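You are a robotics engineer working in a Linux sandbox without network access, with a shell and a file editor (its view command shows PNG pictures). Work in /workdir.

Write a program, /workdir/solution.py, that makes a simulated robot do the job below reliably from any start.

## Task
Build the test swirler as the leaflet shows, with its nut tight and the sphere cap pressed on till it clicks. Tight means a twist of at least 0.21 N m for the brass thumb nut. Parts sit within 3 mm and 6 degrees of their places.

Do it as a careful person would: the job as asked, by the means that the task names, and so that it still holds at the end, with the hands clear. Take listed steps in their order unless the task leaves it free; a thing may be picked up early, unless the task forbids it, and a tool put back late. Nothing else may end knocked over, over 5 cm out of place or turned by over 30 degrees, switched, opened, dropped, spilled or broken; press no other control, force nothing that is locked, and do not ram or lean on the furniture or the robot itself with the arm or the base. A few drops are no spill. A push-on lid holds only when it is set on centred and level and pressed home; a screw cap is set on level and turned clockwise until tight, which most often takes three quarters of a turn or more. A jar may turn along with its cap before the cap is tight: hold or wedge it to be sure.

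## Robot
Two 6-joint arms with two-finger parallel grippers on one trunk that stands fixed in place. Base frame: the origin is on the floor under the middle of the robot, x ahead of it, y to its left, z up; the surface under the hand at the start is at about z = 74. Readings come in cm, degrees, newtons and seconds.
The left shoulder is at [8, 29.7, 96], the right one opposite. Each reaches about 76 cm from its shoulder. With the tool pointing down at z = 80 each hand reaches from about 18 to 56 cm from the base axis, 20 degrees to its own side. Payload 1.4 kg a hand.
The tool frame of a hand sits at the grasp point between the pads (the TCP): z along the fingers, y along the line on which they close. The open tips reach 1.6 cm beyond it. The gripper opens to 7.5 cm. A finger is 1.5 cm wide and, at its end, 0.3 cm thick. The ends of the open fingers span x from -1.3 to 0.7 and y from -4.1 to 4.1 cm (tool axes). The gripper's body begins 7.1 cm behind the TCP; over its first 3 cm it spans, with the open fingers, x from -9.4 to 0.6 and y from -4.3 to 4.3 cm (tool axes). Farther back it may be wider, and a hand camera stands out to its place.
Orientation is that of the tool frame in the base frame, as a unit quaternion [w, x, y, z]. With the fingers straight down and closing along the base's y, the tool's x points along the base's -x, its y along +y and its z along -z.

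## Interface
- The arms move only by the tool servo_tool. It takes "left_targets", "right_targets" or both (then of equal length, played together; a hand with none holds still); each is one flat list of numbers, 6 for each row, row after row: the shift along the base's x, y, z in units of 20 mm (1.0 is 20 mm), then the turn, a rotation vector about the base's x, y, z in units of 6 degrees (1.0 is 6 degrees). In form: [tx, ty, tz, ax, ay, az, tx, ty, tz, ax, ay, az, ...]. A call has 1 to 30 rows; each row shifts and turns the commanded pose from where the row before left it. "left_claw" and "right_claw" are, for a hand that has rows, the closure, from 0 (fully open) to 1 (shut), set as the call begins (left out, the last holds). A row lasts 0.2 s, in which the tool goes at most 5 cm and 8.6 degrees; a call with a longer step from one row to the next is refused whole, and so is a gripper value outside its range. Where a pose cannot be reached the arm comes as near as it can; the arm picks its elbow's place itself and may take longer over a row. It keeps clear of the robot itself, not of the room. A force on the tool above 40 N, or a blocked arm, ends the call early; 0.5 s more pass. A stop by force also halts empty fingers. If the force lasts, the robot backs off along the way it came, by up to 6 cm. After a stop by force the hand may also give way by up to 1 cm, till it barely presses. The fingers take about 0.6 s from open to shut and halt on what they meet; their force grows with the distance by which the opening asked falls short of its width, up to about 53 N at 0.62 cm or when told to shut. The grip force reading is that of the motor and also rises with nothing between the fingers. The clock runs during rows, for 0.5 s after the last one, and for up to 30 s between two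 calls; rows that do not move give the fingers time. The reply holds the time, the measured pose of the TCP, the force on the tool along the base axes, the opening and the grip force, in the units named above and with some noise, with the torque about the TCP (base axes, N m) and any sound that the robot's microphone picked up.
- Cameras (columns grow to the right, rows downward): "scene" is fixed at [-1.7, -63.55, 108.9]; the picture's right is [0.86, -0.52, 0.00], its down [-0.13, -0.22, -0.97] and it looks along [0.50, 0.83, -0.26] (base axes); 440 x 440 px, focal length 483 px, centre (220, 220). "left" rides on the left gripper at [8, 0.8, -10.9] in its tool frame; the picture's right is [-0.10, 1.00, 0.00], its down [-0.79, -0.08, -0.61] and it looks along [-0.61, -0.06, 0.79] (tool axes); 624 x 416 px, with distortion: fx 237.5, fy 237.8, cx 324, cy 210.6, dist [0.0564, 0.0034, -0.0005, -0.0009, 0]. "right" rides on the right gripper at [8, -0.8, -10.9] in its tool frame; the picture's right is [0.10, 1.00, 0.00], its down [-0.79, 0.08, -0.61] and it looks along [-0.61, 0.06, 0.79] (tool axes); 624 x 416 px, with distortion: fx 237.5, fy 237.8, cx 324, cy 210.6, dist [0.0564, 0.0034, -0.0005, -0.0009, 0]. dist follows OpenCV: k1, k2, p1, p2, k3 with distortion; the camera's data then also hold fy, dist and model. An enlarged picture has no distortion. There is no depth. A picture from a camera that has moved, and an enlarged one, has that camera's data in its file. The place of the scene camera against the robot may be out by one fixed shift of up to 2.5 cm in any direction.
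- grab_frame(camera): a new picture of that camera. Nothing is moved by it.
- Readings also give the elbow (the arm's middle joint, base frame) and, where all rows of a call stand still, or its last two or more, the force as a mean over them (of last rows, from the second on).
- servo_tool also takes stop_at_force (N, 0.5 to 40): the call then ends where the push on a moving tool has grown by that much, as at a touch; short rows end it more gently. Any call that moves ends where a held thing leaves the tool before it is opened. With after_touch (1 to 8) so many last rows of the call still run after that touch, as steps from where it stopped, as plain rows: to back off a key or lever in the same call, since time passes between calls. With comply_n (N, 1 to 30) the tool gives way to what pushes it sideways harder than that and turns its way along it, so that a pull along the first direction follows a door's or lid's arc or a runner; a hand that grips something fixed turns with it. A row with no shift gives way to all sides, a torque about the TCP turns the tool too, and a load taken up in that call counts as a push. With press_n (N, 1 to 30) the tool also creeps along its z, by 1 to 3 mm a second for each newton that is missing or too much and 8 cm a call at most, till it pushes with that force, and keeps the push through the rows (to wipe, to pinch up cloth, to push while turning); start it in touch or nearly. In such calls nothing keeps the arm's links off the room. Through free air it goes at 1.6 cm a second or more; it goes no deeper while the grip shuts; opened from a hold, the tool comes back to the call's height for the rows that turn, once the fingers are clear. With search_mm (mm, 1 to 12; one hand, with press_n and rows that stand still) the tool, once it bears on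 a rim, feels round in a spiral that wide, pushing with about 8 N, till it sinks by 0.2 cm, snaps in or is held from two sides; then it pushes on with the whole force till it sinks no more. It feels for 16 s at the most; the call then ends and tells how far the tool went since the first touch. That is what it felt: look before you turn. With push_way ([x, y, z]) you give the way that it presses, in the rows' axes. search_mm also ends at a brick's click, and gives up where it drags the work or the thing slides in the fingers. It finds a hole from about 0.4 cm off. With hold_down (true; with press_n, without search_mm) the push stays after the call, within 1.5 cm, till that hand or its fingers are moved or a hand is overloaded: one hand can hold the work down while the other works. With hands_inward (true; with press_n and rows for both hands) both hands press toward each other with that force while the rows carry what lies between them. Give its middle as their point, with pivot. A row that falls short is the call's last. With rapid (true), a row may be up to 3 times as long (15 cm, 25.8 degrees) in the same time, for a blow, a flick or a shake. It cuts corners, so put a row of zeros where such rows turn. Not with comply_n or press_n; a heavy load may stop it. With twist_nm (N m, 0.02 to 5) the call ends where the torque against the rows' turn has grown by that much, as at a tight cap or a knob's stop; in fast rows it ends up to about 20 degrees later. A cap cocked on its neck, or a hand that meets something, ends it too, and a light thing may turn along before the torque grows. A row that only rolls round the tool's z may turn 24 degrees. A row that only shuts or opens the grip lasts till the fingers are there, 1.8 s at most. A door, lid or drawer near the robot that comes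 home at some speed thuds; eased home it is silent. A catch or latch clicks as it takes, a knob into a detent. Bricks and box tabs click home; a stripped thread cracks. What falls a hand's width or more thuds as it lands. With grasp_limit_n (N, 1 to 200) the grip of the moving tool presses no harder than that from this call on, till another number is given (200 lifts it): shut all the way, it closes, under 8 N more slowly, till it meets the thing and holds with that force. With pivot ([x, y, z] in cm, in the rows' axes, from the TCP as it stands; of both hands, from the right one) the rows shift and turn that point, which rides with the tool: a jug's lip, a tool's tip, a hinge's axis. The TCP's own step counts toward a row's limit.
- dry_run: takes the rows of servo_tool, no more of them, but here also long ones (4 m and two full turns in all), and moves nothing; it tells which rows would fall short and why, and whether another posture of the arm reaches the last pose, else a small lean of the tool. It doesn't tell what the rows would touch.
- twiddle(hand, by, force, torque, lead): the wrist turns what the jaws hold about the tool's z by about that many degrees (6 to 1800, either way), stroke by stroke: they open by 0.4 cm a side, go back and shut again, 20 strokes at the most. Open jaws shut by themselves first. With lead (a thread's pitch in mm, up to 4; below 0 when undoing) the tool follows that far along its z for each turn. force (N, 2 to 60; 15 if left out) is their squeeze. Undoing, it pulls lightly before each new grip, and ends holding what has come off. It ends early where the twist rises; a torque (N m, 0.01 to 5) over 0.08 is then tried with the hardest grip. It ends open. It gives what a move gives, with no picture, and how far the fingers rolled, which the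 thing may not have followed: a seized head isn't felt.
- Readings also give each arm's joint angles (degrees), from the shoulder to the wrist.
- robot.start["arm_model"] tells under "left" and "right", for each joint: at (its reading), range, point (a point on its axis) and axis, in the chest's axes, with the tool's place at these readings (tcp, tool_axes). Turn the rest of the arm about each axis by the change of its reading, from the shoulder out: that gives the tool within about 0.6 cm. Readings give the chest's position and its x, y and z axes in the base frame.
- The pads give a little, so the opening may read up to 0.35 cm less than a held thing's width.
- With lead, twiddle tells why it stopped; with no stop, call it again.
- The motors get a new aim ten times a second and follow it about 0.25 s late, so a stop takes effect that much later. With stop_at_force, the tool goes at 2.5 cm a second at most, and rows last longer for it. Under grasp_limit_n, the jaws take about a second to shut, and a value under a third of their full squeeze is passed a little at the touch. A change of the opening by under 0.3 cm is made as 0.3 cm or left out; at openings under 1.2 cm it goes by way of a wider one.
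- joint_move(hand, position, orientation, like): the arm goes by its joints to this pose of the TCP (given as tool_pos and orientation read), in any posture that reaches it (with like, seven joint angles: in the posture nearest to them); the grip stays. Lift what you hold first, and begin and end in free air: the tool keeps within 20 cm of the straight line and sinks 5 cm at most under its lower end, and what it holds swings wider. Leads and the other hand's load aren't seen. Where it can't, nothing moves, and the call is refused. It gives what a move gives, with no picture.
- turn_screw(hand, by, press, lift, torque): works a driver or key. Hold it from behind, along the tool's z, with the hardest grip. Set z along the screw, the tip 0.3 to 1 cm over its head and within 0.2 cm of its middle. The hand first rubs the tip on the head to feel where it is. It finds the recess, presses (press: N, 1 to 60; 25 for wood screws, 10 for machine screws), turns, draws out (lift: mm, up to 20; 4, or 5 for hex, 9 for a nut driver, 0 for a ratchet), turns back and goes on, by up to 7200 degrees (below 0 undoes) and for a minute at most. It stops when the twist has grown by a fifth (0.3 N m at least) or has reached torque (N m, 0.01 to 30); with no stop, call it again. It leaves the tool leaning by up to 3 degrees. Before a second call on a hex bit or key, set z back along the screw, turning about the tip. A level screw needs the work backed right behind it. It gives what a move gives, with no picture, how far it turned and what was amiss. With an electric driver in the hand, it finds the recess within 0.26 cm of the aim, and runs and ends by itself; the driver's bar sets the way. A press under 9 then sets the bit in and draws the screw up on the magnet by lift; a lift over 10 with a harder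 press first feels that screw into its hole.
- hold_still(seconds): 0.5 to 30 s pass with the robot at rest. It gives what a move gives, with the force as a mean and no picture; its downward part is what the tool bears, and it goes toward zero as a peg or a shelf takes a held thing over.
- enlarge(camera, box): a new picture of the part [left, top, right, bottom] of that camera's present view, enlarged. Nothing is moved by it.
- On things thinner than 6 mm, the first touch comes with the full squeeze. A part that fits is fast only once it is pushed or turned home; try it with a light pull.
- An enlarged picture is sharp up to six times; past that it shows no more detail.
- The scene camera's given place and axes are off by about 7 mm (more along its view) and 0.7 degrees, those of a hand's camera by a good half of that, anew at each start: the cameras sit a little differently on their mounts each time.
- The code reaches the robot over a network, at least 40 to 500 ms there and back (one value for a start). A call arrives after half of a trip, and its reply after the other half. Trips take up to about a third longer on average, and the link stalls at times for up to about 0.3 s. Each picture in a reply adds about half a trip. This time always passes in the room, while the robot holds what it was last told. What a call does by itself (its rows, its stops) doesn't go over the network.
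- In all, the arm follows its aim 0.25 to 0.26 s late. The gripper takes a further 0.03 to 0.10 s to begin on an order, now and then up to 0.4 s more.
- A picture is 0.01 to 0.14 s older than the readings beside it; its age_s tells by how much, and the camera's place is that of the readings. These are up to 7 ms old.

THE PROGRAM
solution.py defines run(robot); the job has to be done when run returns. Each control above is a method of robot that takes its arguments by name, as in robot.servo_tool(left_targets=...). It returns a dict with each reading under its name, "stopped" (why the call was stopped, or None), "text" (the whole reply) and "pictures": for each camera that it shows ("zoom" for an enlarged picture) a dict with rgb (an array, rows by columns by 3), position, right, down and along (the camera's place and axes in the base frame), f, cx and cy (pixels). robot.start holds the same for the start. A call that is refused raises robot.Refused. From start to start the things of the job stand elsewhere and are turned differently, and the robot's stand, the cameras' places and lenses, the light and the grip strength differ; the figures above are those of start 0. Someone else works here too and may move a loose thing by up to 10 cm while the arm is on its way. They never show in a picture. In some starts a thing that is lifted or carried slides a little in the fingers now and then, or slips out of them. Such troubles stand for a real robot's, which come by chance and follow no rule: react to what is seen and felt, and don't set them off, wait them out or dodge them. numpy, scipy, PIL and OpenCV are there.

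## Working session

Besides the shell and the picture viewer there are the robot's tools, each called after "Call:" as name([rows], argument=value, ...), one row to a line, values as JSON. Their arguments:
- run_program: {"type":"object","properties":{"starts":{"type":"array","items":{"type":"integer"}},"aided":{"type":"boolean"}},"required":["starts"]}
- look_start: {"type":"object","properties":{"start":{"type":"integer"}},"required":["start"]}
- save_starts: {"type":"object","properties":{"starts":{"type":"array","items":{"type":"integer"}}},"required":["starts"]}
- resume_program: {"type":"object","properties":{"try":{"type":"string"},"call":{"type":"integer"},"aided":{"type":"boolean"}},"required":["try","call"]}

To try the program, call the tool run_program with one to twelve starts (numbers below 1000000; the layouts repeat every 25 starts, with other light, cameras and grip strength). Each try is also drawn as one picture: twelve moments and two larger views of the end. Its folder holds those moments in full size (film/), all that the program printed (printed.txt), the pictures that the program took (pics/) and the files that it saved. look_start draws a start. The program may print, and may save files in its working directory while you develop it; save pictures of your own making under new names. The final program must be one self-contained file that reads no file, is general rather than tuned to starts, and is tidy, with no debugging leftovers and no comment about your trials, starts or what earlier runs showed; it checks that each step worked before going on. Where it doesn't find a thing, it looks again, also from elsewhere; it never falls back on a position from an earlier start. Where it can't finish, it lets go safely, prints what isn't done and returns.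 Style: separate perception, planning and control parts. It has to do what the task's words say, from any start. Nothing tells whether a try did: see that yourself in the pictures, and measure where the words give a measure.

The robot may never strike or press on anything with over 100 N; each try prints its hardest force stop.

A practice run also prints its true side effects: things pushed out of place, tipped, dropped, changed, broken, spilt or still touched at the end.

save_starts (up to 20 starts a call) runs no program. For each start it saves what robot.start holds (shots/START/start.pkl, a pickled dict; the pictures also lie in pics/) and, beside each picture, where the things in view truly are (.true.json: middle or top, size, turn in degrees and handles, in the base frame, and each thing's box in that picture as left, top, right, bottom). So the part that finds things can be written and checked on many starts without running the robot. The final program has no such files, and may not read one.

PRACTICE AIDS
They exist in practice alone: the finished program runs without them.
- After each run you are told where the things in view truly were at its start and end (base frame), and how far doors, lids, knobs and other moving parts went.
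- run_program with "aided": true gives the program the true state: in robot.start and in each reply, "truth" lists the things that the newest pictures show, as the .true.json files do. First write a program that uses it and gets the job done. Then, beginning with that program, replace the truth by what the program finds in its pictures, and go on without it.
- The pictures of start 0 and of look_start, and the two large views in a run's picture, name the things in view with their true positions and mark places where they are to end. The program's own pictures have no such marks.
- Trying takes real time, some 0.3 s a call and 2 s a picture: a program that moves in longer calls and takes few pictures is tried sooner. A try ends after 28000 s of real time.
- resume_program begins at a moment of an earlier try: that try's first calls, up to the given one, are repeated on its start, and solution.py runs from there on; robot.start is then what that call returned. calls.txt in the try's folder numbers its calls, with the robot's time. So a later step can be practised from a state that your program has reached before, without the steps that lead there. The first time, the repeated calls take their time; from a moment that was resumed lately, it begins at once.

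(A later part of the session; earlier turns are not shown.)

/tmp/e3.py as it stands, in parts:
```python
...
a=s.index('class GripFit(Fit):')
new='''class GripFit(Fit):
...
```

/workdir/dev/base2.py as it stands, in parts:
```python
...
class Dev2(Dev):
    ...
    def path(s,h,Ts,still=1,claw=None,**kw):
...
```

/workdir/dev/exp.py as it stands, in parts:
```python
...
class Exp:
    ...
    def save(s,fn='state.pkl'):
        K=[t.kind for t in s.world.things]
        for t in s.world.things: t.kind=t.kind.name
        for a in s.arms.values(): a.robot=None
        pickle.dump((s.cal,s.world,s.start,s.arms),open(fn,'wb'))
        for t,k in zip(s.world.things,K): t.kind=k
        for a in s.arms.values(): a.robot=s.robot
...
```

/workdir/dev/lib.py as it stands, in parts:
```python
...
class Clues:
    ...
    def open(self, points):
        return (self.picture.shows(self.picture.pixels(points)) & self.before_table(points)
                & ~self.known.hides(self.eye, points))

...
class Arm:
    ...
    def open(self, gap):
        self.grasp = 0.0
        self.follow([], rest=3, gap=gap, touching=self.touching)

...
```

```bash
cd /workdir && sed -n 2490,2585p solution.py; sed -n 2690,2912p solution.py
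```

```text
        miss = difference(goal, arm.pose)
        return max(miss[2], norm(miss[:2]) - 0.2)

    @staticmethod
    def press(arm):
        """Presses ever harder until a snap is heard."""
        arm.heard = ''
        for force in range(6, 27, 3):
            if not arm.strain(-force) or 'snap' in arm.heard:
                break
        arm.strain(0)
        return 'snap' in arm.heard

    def release(self, arm, thing, place, host):
        if arm.lift > self.HEAVY:
            arm.strain(0)
        arm.open(arm.gap + Planner.LETTING_GO + 0.2)
        thing.put(place, host)
        arm.glide(raised(arm.pose, Planner.APPROACH), lift=0)


class Spanner:
    """Screws the nut down with the left hand, stroke by stroke."""

    GRIP = Grip(shift(z=0.7) @ POINTING_DOWN @ shift(z=-PAD), 2.95, 0)
    NEEDED, AIMED_AT = 0.22, 0.32  # N m beyond the friction of free turning
    BEARING = 0.08  # N m at which the nut has met the collar
    LONGEST = 1.6 * 360 * (THREAD_TOP - NUT_HOME) / PITCH

    def __init__(self, handler):
        self.handler = handler
        self.twists = []  # (degrees turned, N m read)

    @property
    def turned(self):
        return self.twists[-1][0] if self.twists else 0

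    def gains(self):
        """Each twist so far beyond the friction of free turning, as the mean of two readings."""
        angles, twists = np.array([(0, 0)] + self.twists).T
        free = twists[angles < self.turned - 240]
        return angles[1:], (twists[1:] + twists[:-1]) / 2 - np.clip(np.median(free) if len(free) else 1, 0, 0.15)

    def ended(self):
        """The twist is there, or it has stopped growing as the fingers slip."""
        angles, gains = self.gains()
        slack = np.r_[0, angles[gains < self.AIMED_AT / 2]][-1]
        return bool(self.twists) and (gains[-1] > self.AIMED_AT or self.turned - slack > 110
                                      or self.turned > self.LONGEST)

    def tighten(self, nut):
        handler, arm = self.handler, self.handler.arm('left')
        stack = [nut.host] + handler.world.carried_by(nut.host)
        gap = self.GRIP.width + Planner.LETTING_GO + 0.3
        span = handler.planner.stroke(arm.hand, nut.pose @ self.GRIP.pose, gap, stack)
        if span is None or span[0] - span[1] < 50:
            raise Trouble('there is no room to turn the nut')
        first, last = span
        seen, _ = handler.reach(arm, nut, self.GRIP._replace(pose=turn(z=first) @ self.GRIP.pose), Planner.OPENING)
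        axis = shift(*seen[:2, 3], seen[2, 3] - nut.local[2, 3]) @ turn(z=heading(seen[:3, 0]))

        def tool(angle):
            return axis @ shift(z=nut.local[2, 3]) @ turn(z=angle) @ self.GRIP.pose

        while True:
            self.stroke(arm, nut, tool, first, last)
            arm.strain(0)
            arm.open(gap)
            if self.ended():
                break
            arm.follow([tool(angle) for angle in np.linspace(last, first, 2 + (first - last) // 8)[1:]])
            arm.settle(tool(first), 0.12)
            arm.shut()
        arm.glide(raised(arm.pose, Planner.APPROACH))
        reached, self.twists = self.gains()[1][-10:].max(), []
        if reached < self.NEEDED:
            raise Trouble('the nut does not get tight')

    def stroke(self, arm, nut, tool, angle, last):
        """One clockwise stroke; once the nut bears, in short steps that press the plate down against spinning."""
        while angle > last and not self.ended():
            bearing = bool(self.twists) and self.gains()[1][-1] > self.BEARING
            step = min(12 if bearing else 48, angle - last)
            way = [tool(a) for a in np.linspace(angle, angle - step, 2 + (step - 1) // 8)[1:]]
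            if not arm.follow(way, rest=3, lift=-9 if bearing else -3, touching=True):
                raise Trouble('the hand was stopped at the nut')
            angle -= step
            nut.local = raised(nut.local, -min(PITCH * step / 360, nut.local[2, 3] - NUT_HOME))
            self.twists.append((self.turned + step, arm.twist))


# =============================================================================
# Control: looking round for the things
# =============================================================================

class Scout:
    def identify(self, thing, place, pushed=False):
        """Tells whether a thing stands at a place or, if it may have been pushed, near it."""
        arm = self.free_arm(place[:3, 3])
        self.face(arm, apply(place, thing.kind.middle), 10)
        thing.put(place)
        found = self.eyes.identify(arm, thing)
        if pushed and not found:
            self.eyes.trace(arm, thing)
            found = self.eyes.identify(arm, thing)
        if not found:
            thing.put(Thing.NOWHERE)
        return found

    def inspect(self, thing, spot, radius):
        """Looks for a part round a spot from several sides, however it lies; gives how sure a pose is, and that."""
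        arm, spot = self.free_arm(spot), np.r_[spot[:2], max(spot[2], TABLE + 1.5)]
        clues = [self.eyes.clues(arm, spot, radius + thing.kind.reach / 2) for _ in self.circle(arm, spot, 4)]
        hunches = [T for _, T in self.world.homes(thing) if norm(T[:2, 3] - spot[:2]) < radius]
        sureness, place = Search(thing.kind, clues, self.world).near(spot, radius + 3, hunches)
        if radius > self.CLOSE and sureness > self.WORTH_A_LOOK:
            return self.inspect(thing, apply(place, thing.kind.middle), self.CLOSE)
        return sureness, place

    def seek(self, thing, haunts):
        """Inspects spots till a part is found; the oftener it has eluded the hand, the surer the find has to be."""
        finds, enough = [], self.SURE + 0.08 * len(thing.trail[1:])
        for haunt in haunts if thing.kind in ORDER else ():
            with suppress(Trouble):
                finds.append(self.inspect(thing, *haunt))
                if finds[-1][0] > enough:
                    break
        sureness, place = max(finds, key=lambda find: find[0], default=(0, None))
        if sureness > self.LIKELY:
            self.world.lodge(thing, place)
        return not thing.missing

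    def haunts(self, thing):
        """Spots to look for a part that has fallen or been moved, the likeliest first, with their radii."""
        last, first = (apply(T, thing.kind.middle) for T in (thing.trail[0], thing.trail[-1]))
        below = np.r_[last[:2], TABLE]
        yield below, self.WIDE
        yield last, self.CLOSE
        if norm((last - first)[:2]) > self.WIDE / 2:
            yield np.r_[first[:2], TABLE], self.WIDE
        for place in self.candidates(self.eyes.survey(self.look_round()), thing.kind, thing.kind.lies, last):
            yield place[:3, 3], self.CLOSE
        for host in sorted((self.world.plate, self.world.rack), key=lambda host: norm(host.middle - last)):
            yield host.pose[:3, 3], self.WIDE
        for spot in below + ring(1.7 * self.WIDE, 0, 15)[::2, :3]:
            if self.world.surroundings.may_hold(spot):
                yield spot, self.WIDE

    def recover(self, thing):
        """Finds a thing again."""
        if thing.kind in ORDER:
            found = self.seek(thing, self.haunts(thing))
        else:
            found = self.identify(thing, thing.trail[0], pushed=True) or any(
                self.identify(thing, place, pushed=True) for place in self.candidates(
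                    self.eyes.survey(self.look_round()), thing.kind, thing.kind.lies, thing.trail[0][:3, 3]))
        if not found:
            raise Impasse('the %s is not to be found' % thing.kind.name)

    def check(self, arm, thing):
        """Makes sure that a part is where it was put; if it isn't, it counts as loose or as missing."""
        kind, tolerance = thing.kind, 0.36 if thing.kind is SHROUD else 0.55
        if thing.host is None:
            if kind.off_balance(thing.pose) > 1 or self.eyes.standing(arm, thing) is None:
                thing.lose()
            return
        fit = kind is not SHROUD and self.eyes.seated(arm, thing)
        if fit and kind.apart(thing.pose, fit.pose) < tolerance:
            return
        fits = list(filter(None, [self.eyes.seated(arm, thing) for _ in self.circle(arm, thing.middle, 4)]))
        if len(fits) < 2:
            raise mislaid(thing, 'the %s is not to be seen in its seat')
        place = thing.pose @ from_step(fused(fits, Eyes.SEAT_DOUBT, np.repeat([0.05, 0.3], 3)))
        if kind.apart(thing.pose, place) > tolerance:
            sunk = kind is NUT and place[2, 3] < thing.pose[2, 3] - tolerance
            thing.unseat(thing.host.pose @ NUT_UPSIDE_DOWN if sunk else place, thing.middle)
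            raise Trouble('the %s does not sit well' % kind.name)
        if kind is SHROUD:
            thing.put(shift(*(place - thing.pose)[:2, 3]) @ thing.pose, thing.host)


# =============================================================================
# The job
# =============================================================================

class Job:
    MOST_TROUBLES, MOST_IMPASSES, MOST_STEPS, MOST_SECONDS = 20, 3, 130, 4200  # before giving up

    def __init__(self, robot):
        start = robot.start
        self.chains = {hand: Chain(start['arm_model'][hand], np.array(start['chest position'])) for hand in HANDS}
        mounts = {hand: inv(pose_read(start, hand)) @ camera_read(start['pictures'][hand]) for hand in HANDS}
        calibration = Calibration(self.chains, mounts)
        self.world = World()
        self.arms = {hand: Arm(robot, hand, calibration) for hand in HANDS}
        planner = Planner(self.world, calibration)
        self.strategy = Strategy(self.world, planner)
        self.handler = Handler(self.arms, self.world, planner, Eyes(self.world, calibration))
        self.scout, self.spanner = Scout(self.handler), Spanner(self.handler)
        self.explored = self.tight = False
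        self.move = None  # the one that is under way
        self.unchecked = None  # an arm and the part that it has just put down

    def steps_left(self):
        """The leaflet's steps that are not done, in their order: a name and the part that it is about."""
        steps = [('%s put on' % kind.name, kind) for kind in ORDER if self.strategy.loose(kind)]
        if not self.tight:
            steps.insert(len(steps) - len(self.strategy.loose(CAP)), ('nut tightened', None))
        return steps

    def in_hand(self):
        return [thing for thing in self.world.things if isinstance(thing.host, Arm)]

    def advance(self):
        """Does the one thing that is due."""
        if not self.explored:
            self.scout.explore()
            self.explored = True
        elif self.world.missing():
            self.recover(self.world.missing()[0])
        elif self.unchecked:
            due, self.unchecked = self.unchecked, None
            self.scout.check(*due)
        elif self.in_hand():
            self.put_down(self.in_hand()[0])
        else:
            self.build(self.steps_left()[0][1])

    def recover(self, thing):
        self.scout.recover(thing)
        if thing.host is self.world.plate:
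            self.unchecked = self.scout.free_arm(thing.middle), thing

    def build(self, kind):
        move = self.move = self.strategy.next_move(kind) if kind else self.strategy.settle_plate()
        if move:
            self.handler.carry(move)
            self.allow_stretching(False)
            self.move, self.unchecked = None, (self.arms[move.transfer.hand], move.transfer.thing)
        elif kind:
            self.loosen(kind)
        else:
            self.spanner.tighten(self.world.all(NUT)[0])
            self.tight = True

    def allow_stretching(self, allowed):
        for chain in self.chains.values():
            chain.stretching = allowed

    def loosen(self, kind):
        """With no move left: lets the arms stretch, then asks for less room, then looks at the loose parts anew."""
        if not self.chains['left'].stretching:
            self.allow_stretching(True)
        elif self.world.leeway < 1.5:
            self.world.leeway += 0.8
        else:
            for thing in self.strategy.loose(kind):
                if thing.host is None:
                    thing.lose()
            raise Impasse('no grip takes the %s to its place' % kind.name)

    def put_down(self, thing):
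        """Ends a move that was broken off, or else leaves the part where it can be taken anew."""
        arm = self.handler.arm(thing.host.hand)
        target = self.move.target if self.move else self.strategy.put_away(arm, thing)
        if target:
            self.handler.put(arm, thing, target)
        else:
            self.handler.abandon(arm, thing)
        self.move, self.unchecked = None, (arm, thing)

    def take_stock(self):
        """After a trouble: a move goes on only if its host has to be found first; else its grip is shunned."""
        slipped = [thing for thing in self.in_hand() if not thing.host.grasp]
        for thing in slipped:
            thing.lose()
        if self.move and not (self.in_hand() and self.move.target.host in self.world.missing()):
            self.handler.planner.setbacks[self.move.transfer.key] += not slipped
            self.move = None
        for arm in self.arms.values():
            with suppress(Trouble):
                self.handler.back_off(arm)

    def work(self):
        troubles = impasses = 0
        for _ in range(self.MOST_STEPS):
            late = max(arm.reply['clock'] for arm in self.arms.values()) > self.MOST_SECONDS
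            done = not (self.steps_left() or self.unchecked)
            if done or late or troubles >= self.MOST_TROUBLES or impasses >= self.MOST_IMPASSES:
                break
            try:
                self.advance()
            except Exception as trouble:
                print('Trouble:', trouble)
                troubles, impasses = troubles + 1, impasses + isinstance(trouble, Impasse)
                self.take_stock()

    def withdraw(self):
        """Leaves what the hands hold and takes them clear; what is missing may still be where it was last."""
        self.move = None
        for thing in self.world.missing():
            if thing.trail:
                thing.put(thing.trail[0])
        for leave in (self.put_down, lambda thing: self.handler.abandon(thing.host, thing)):
            for thing in self.in_hand():
                with suppress(Trouble):
                    leave(thing)
        for arm in self.arms.values():
            with suppress(Trouble):
                self.handler.rise(arm)
                self.handler.travel(arm, self.handler.planner.home(arm.hand, aside=0))


def run(robot):
    job = Job(robot)
    job.work()
    job.withdraw()
    left = [name for name, _ in job.steps_left()]
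    print('Not done: ' + ', '.join(left) if left else 'The swirler is built.')
```

```bash
cd /workdir && python3 - <<'E'
from PIL import Image, ImageDraw
import glob,re
rows=[]
ds=sorted(glob.glob('runs/042_start*'))+sorted(glob.glob('runs/043_start*'))
W=300
out=Image.new('RGB',(W*5,W*2))
for i,d in enumerate(ds):
    f=sorted(glob.glob(d+'/pics/*.png'))
    im=Image.open(f[-1]).convert('RGB'); print(d,f[-1],im.size)
    im.thumbnail((W,W))
    ImageDraw.Draw(im).text((4,4),d[-8:],fill=(255,255,0))
    out.paste(im,(W*(i%5),W*(i//5)))
out.save('/tmp/a.png')
E
```

```text
runs/042_start199 runs/042_start199/pics/760_zoom.png (624, 414)
runs/042_start200 runs/042_start200/pics/730_zoom.png (624, 414)
runs/042_start201 runs/042_start201/pics/790_zoom.png (624, 414)
runs/042_start202 runs/042_start202/pics/978_zoom.png (624, 414)
runs/042_start212 runs/042_start212/pics/702_zoom.png (624, 414)
runs/043_start203 runs/043_start203/pics/849_zoom.png (624, 414)
runs/043_start204 runs/043_start204/pics/775_zoom.png (624, 414)
runs/043_start205 runs/043_start205/pics/723_zoom.png (624, 414)
runs/043_start206 runs/043_start206/pics/783_zoom.png (624, 414)
runs/043_start207 runs/043_start207/pics/715_zoom.png (624, 414)
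```

View /tmp/a.png

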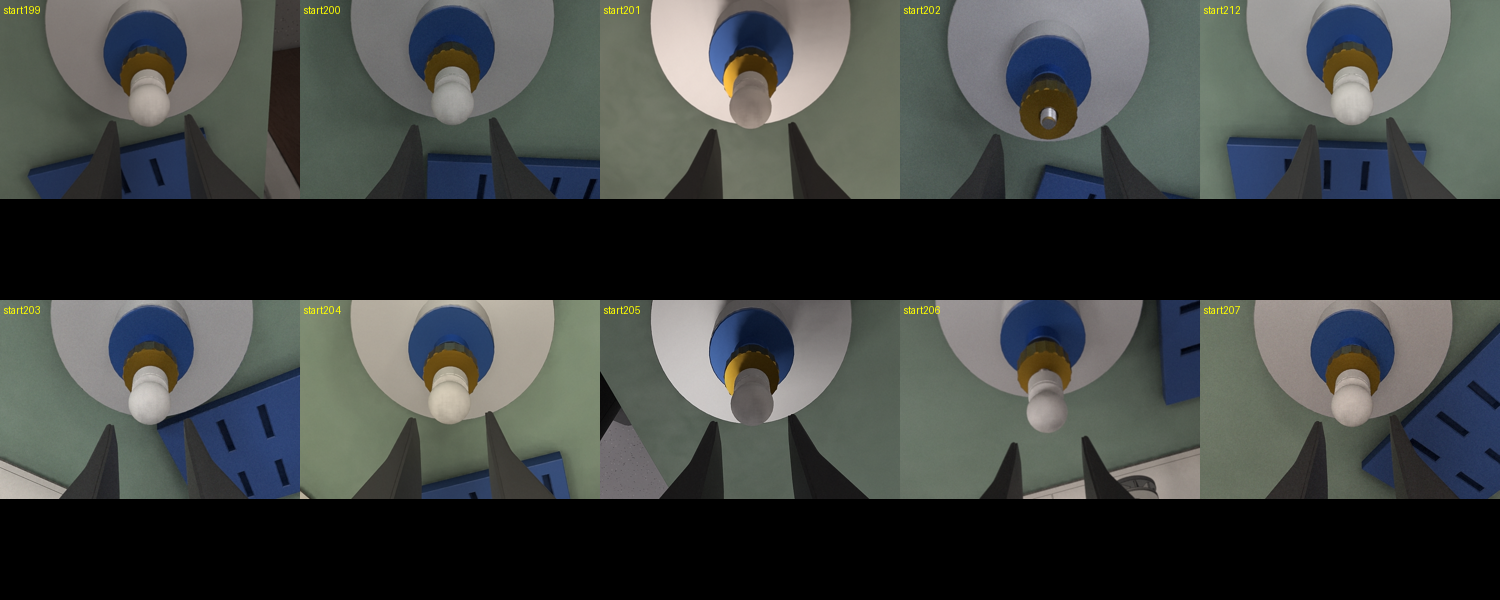

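```bash
cd /workdir && cmp solution.py runs/043_start207/solution.py && echo same; grep -n -i -E "open\(|debug|DEV|start [0-9]|run [0-9]|trial|truth|pickle|imwrite" solution.py | head -20; grep -n "print(" solution.py; sed -n 1,30p solution.py; sed -n 2395,2470p solution.py
```

```text
same
1427:    def open(self, points):
1531:            matches.append(np.where(clues.open(samples[:, :3]), clues.match(samples, 0.1), 0.35))
1533:            tints.append(clues.tinted(self.kind, points[clues.open(points)]))
2292:    def open(self, gap):
2349:            arm.open(max(arm.gap + Planner.LETTING_GO, 1.5))
2372:        arm.open(grip.width + opening)
2506:        arm.open(arm.gap + Planner.LETTING_GO + 0.2)
2557:            arm.open(gap)
2618:            arm.open(FULL_GAP)
2638:                arm.open(gap)
2641:            arm.open(FULL_GAP)
2887:                print('Trouble:', trouble)
2912:    print('Not done: ' + ', '.join(left) if left else 'The swirler is built.')
"""Builds the test swirler with two arms and their hand cameras.

Lengths are in cm and angles in degrees. A pose is a 4 x 4 matrix; a step is a
6-vector, a shift followed by a rotation vector.

Parts of this file: geometry, the robot's build, the kit's shapes, perception,
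planning, control, and the job itself.
"""
import itertools
from collections import Counter, namedtuple
from contextlib import contextmanager, suppress
from functools import cached_property, partial

import cv2
import numpy as np
from scipy.ndimage import (binary_opening, distance_transform_edt, gaussian_filter1d, label,
                           minimum_filter1d)
from scipy.spatial import ConvexHull, cKDTree
from scipy.spatial.transform import Rotation

# =============================================================================
# Geometry
# =============================================================================

inv = np.linalg.inv
norm = np.linalg.norm
UP = np.array([0.0, 0.0, 1.0])


def pose(rotation=None, place=(0, 0, 0)):
        if thing.host is not None:
            again = self.eyes.locate(arm, thing)
            seen = seen if again is None else again
        self.hold(arm, thing, seen)
        weight = sum(part.kind.weight for part in self.world.carried_by(arm))
        if weight > 2:
            arm.strain(weight)
        if sidestep.any():
            before = shift(*sidestep) @ before
            arm.glide(raised(before, 0.4), 0.5)
        arm.glide(raised(before, way_out if weight < self.HEAVY else 2.5), 0.7)

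    @staticmethod
    def hold(arm, thing, seen):
        """The closing fingers have centred the thing between them."""
        thing.put(seen, arm)
        thing.trail.clear()
        thing.local = shift(y=-apply(thing.local, thing.kind.middle)[1]) @ thing.local

    def best_place(self, arm, thing, target):
        place = self.planner.placing(arm.hand, thing, grip_on(arm, thing), target, -0.3)[1]
        if place is None:
            raise Trouble('no place for the %s as it is held' % thing.kind.name)
        return place

    def set_down(self, arm, thing, target):
        place = self.best_place(arm, thing, target)
        goal = place @ inv(thing.local)
        self.travel(arm, raised(goal, 2.5))
        arm.glide(raised(goal, 1.2), 0.5)
        arm.glide(raised(goal, -0.3), 0.3, touching=True)
        self.release(arm, thing, place, None)

    def abandon(self, arm, thing):
        """Lowers a part onto whatever is under it and lets go."""
        arm.glide(raised(arm.pose, TABLE - lowest_point(arm.pose, self.outline(arm)[0])), 0.5, stop_at_force=8)
        self.release(arm, thing, thing.pose, None)

    def insert(self, arm, thing, target):
        short = []  # how far from home each try was held up
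        for nudge in self.NUDGES:
            place = self.best_place(arm, thing, target)
            goal = self.line_up(arm, thing, target, place)
            if thing.kind is SHROUD:
                short.append(self.ease_down(arm, thing, target.host, place, goal))
            else:
                goal = shift(*apply(turn(z=heading(goal[:3, 1]) - 90), (*nudge, 0))) @ goal
                short.append(self.lower(arm, goal, target.travel))
            if short[-1] < self.HOME and (thing.kind is not CAP or self.press(arm)):
                return self.release(arm, thing, target.host.pose @ place, target.host)
            arm.glide(raised(goal, target.travel + Planner.HOVER))
            if thing.kind is PLUG and np.less(short, 1.5).sum() > 1:
                shroud = self.world.all(SHROUD)[0]
                shroud.unseat(shroud.pose, self.world.plate.middle)
                raise Trouble('the shroud is in the way of the neck plug')
        raise Trouble('the %s does not go in' % thing.kind.name)

    def line_up(self, arm, thing, target, place):
        """Brings a part over its place; gives the tool's pose with the part home."""
        height = target.travel + Planner.HOVER
        hover = raised(target.host.pose @ place @ inv(thing.local), height + 1.5)
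        for tool in itertools.islice(self.planner.peering(arm.hand, hover, arm.gap, thing, target.host), 3):
            self.travel(arm, tool)
            goal = self.sight(arm, thing, target.host, place)
            if goal is not None:
                if norm(difference(arm.pose, hover)[:2]) > 2:
                    self.travel(arm, raised(goal, height))
                return goal
        raise mislaid(target.host, 'the %s is not where it was')

    def sight(self, arm, thing, host, place):
        """The tool's pose with the part at a place in the host, as both are seen; None if the host isn't."""
        seen = self.eyes.standing(arm, host, self.eyes.close_up(arm, host, 1))
        return None if seen is None else shift(*thing.aim_off) @ seen @ place @ inv(self.eyes.held(arm, thing))

    def ease_down(self, arm, thing, host, place, goal):
```

```bash
cd /workdir && python3 - <<'E'
from PIL import Image, ImageDraw
import glob,os
def pics(d): return sorted(glob.glob(d+'/pics/*.png'), key=lambda f:int(os.path.basename(f).split('_')[0]))
W,H=250,167
sel=[]
p=pics('runs/042_start202'); print(p[-1]); sel+= [p[-1]]
p=pics('runs/043_start206'); sel+= p[-33::3]
p=pics('runs/043_start207'); print(len(p)); sel+= p[-215:-85:6][:24]
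p=pics('runs/043_start203'); print(len(p)); sel+= p[-290:-90:11][:18]
n=6
out=Image.new('RGB',(W*n,H*((len(sel)+n-1)//n)))
for i,f in enumerate(sel):
    im=Image.open(f).convert('RGB'); im.thumbnail((W,H))
    ImageDraw.Draw(im).text((4,4),f.split('start')[1].replace('/pics/',' '),fill=(255,255,0))
    out.paste(im,(W*(i%n),H*(i//n)))
out.save('/tmp/a.png')
E
```

```text
runs/042_start202/pics/1143_zoom.png
160
197
```

View /tmp/a.png

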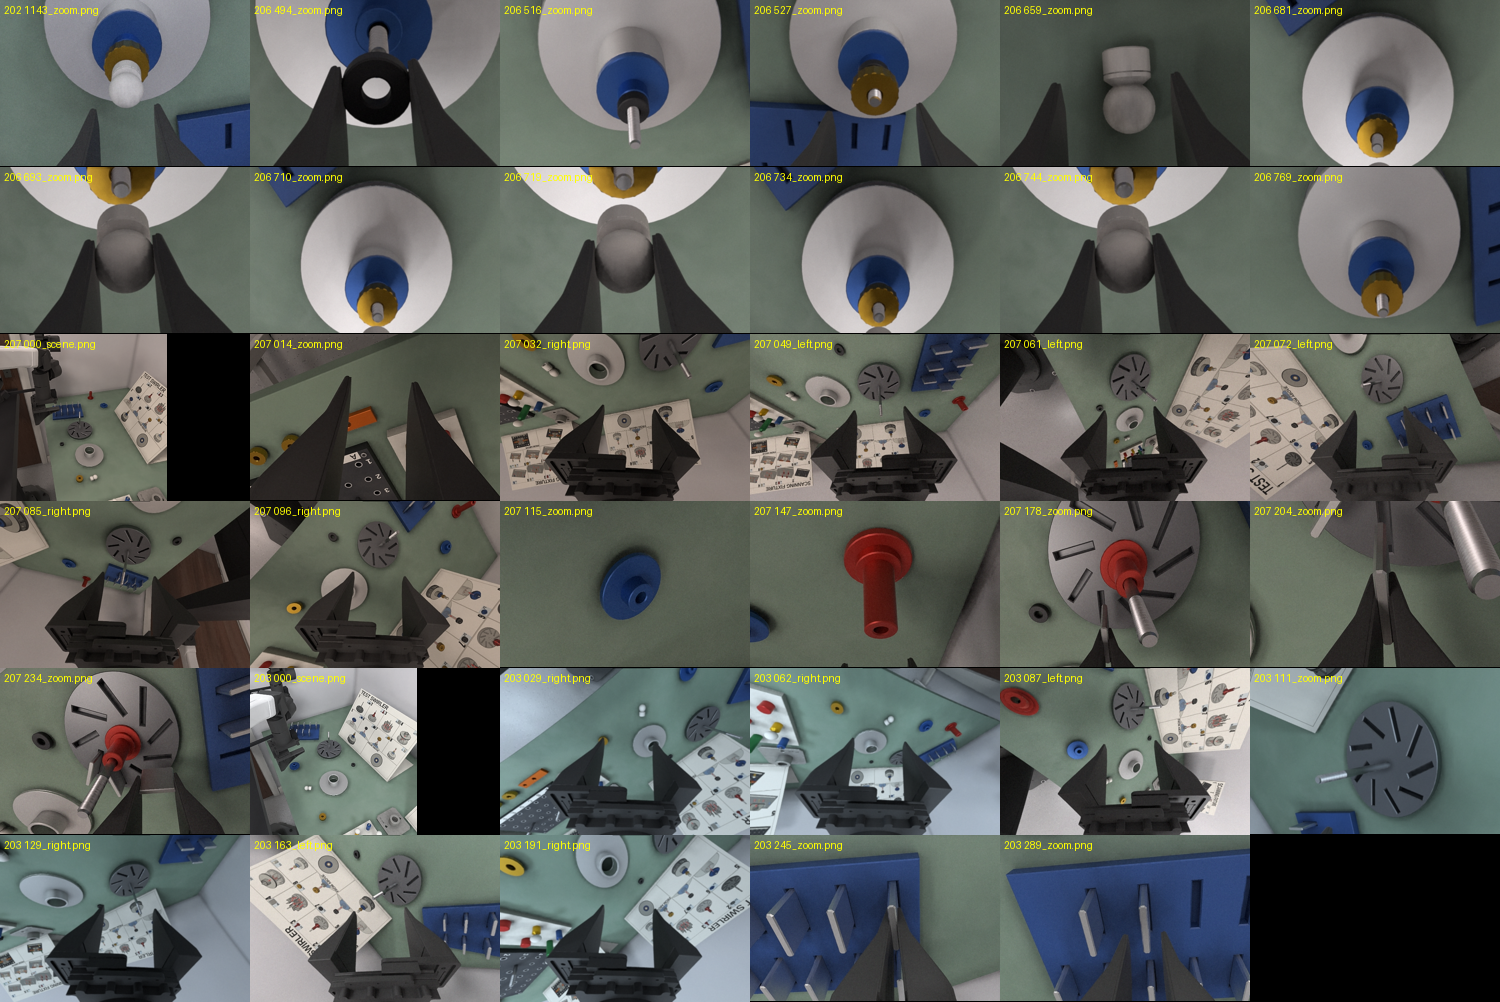

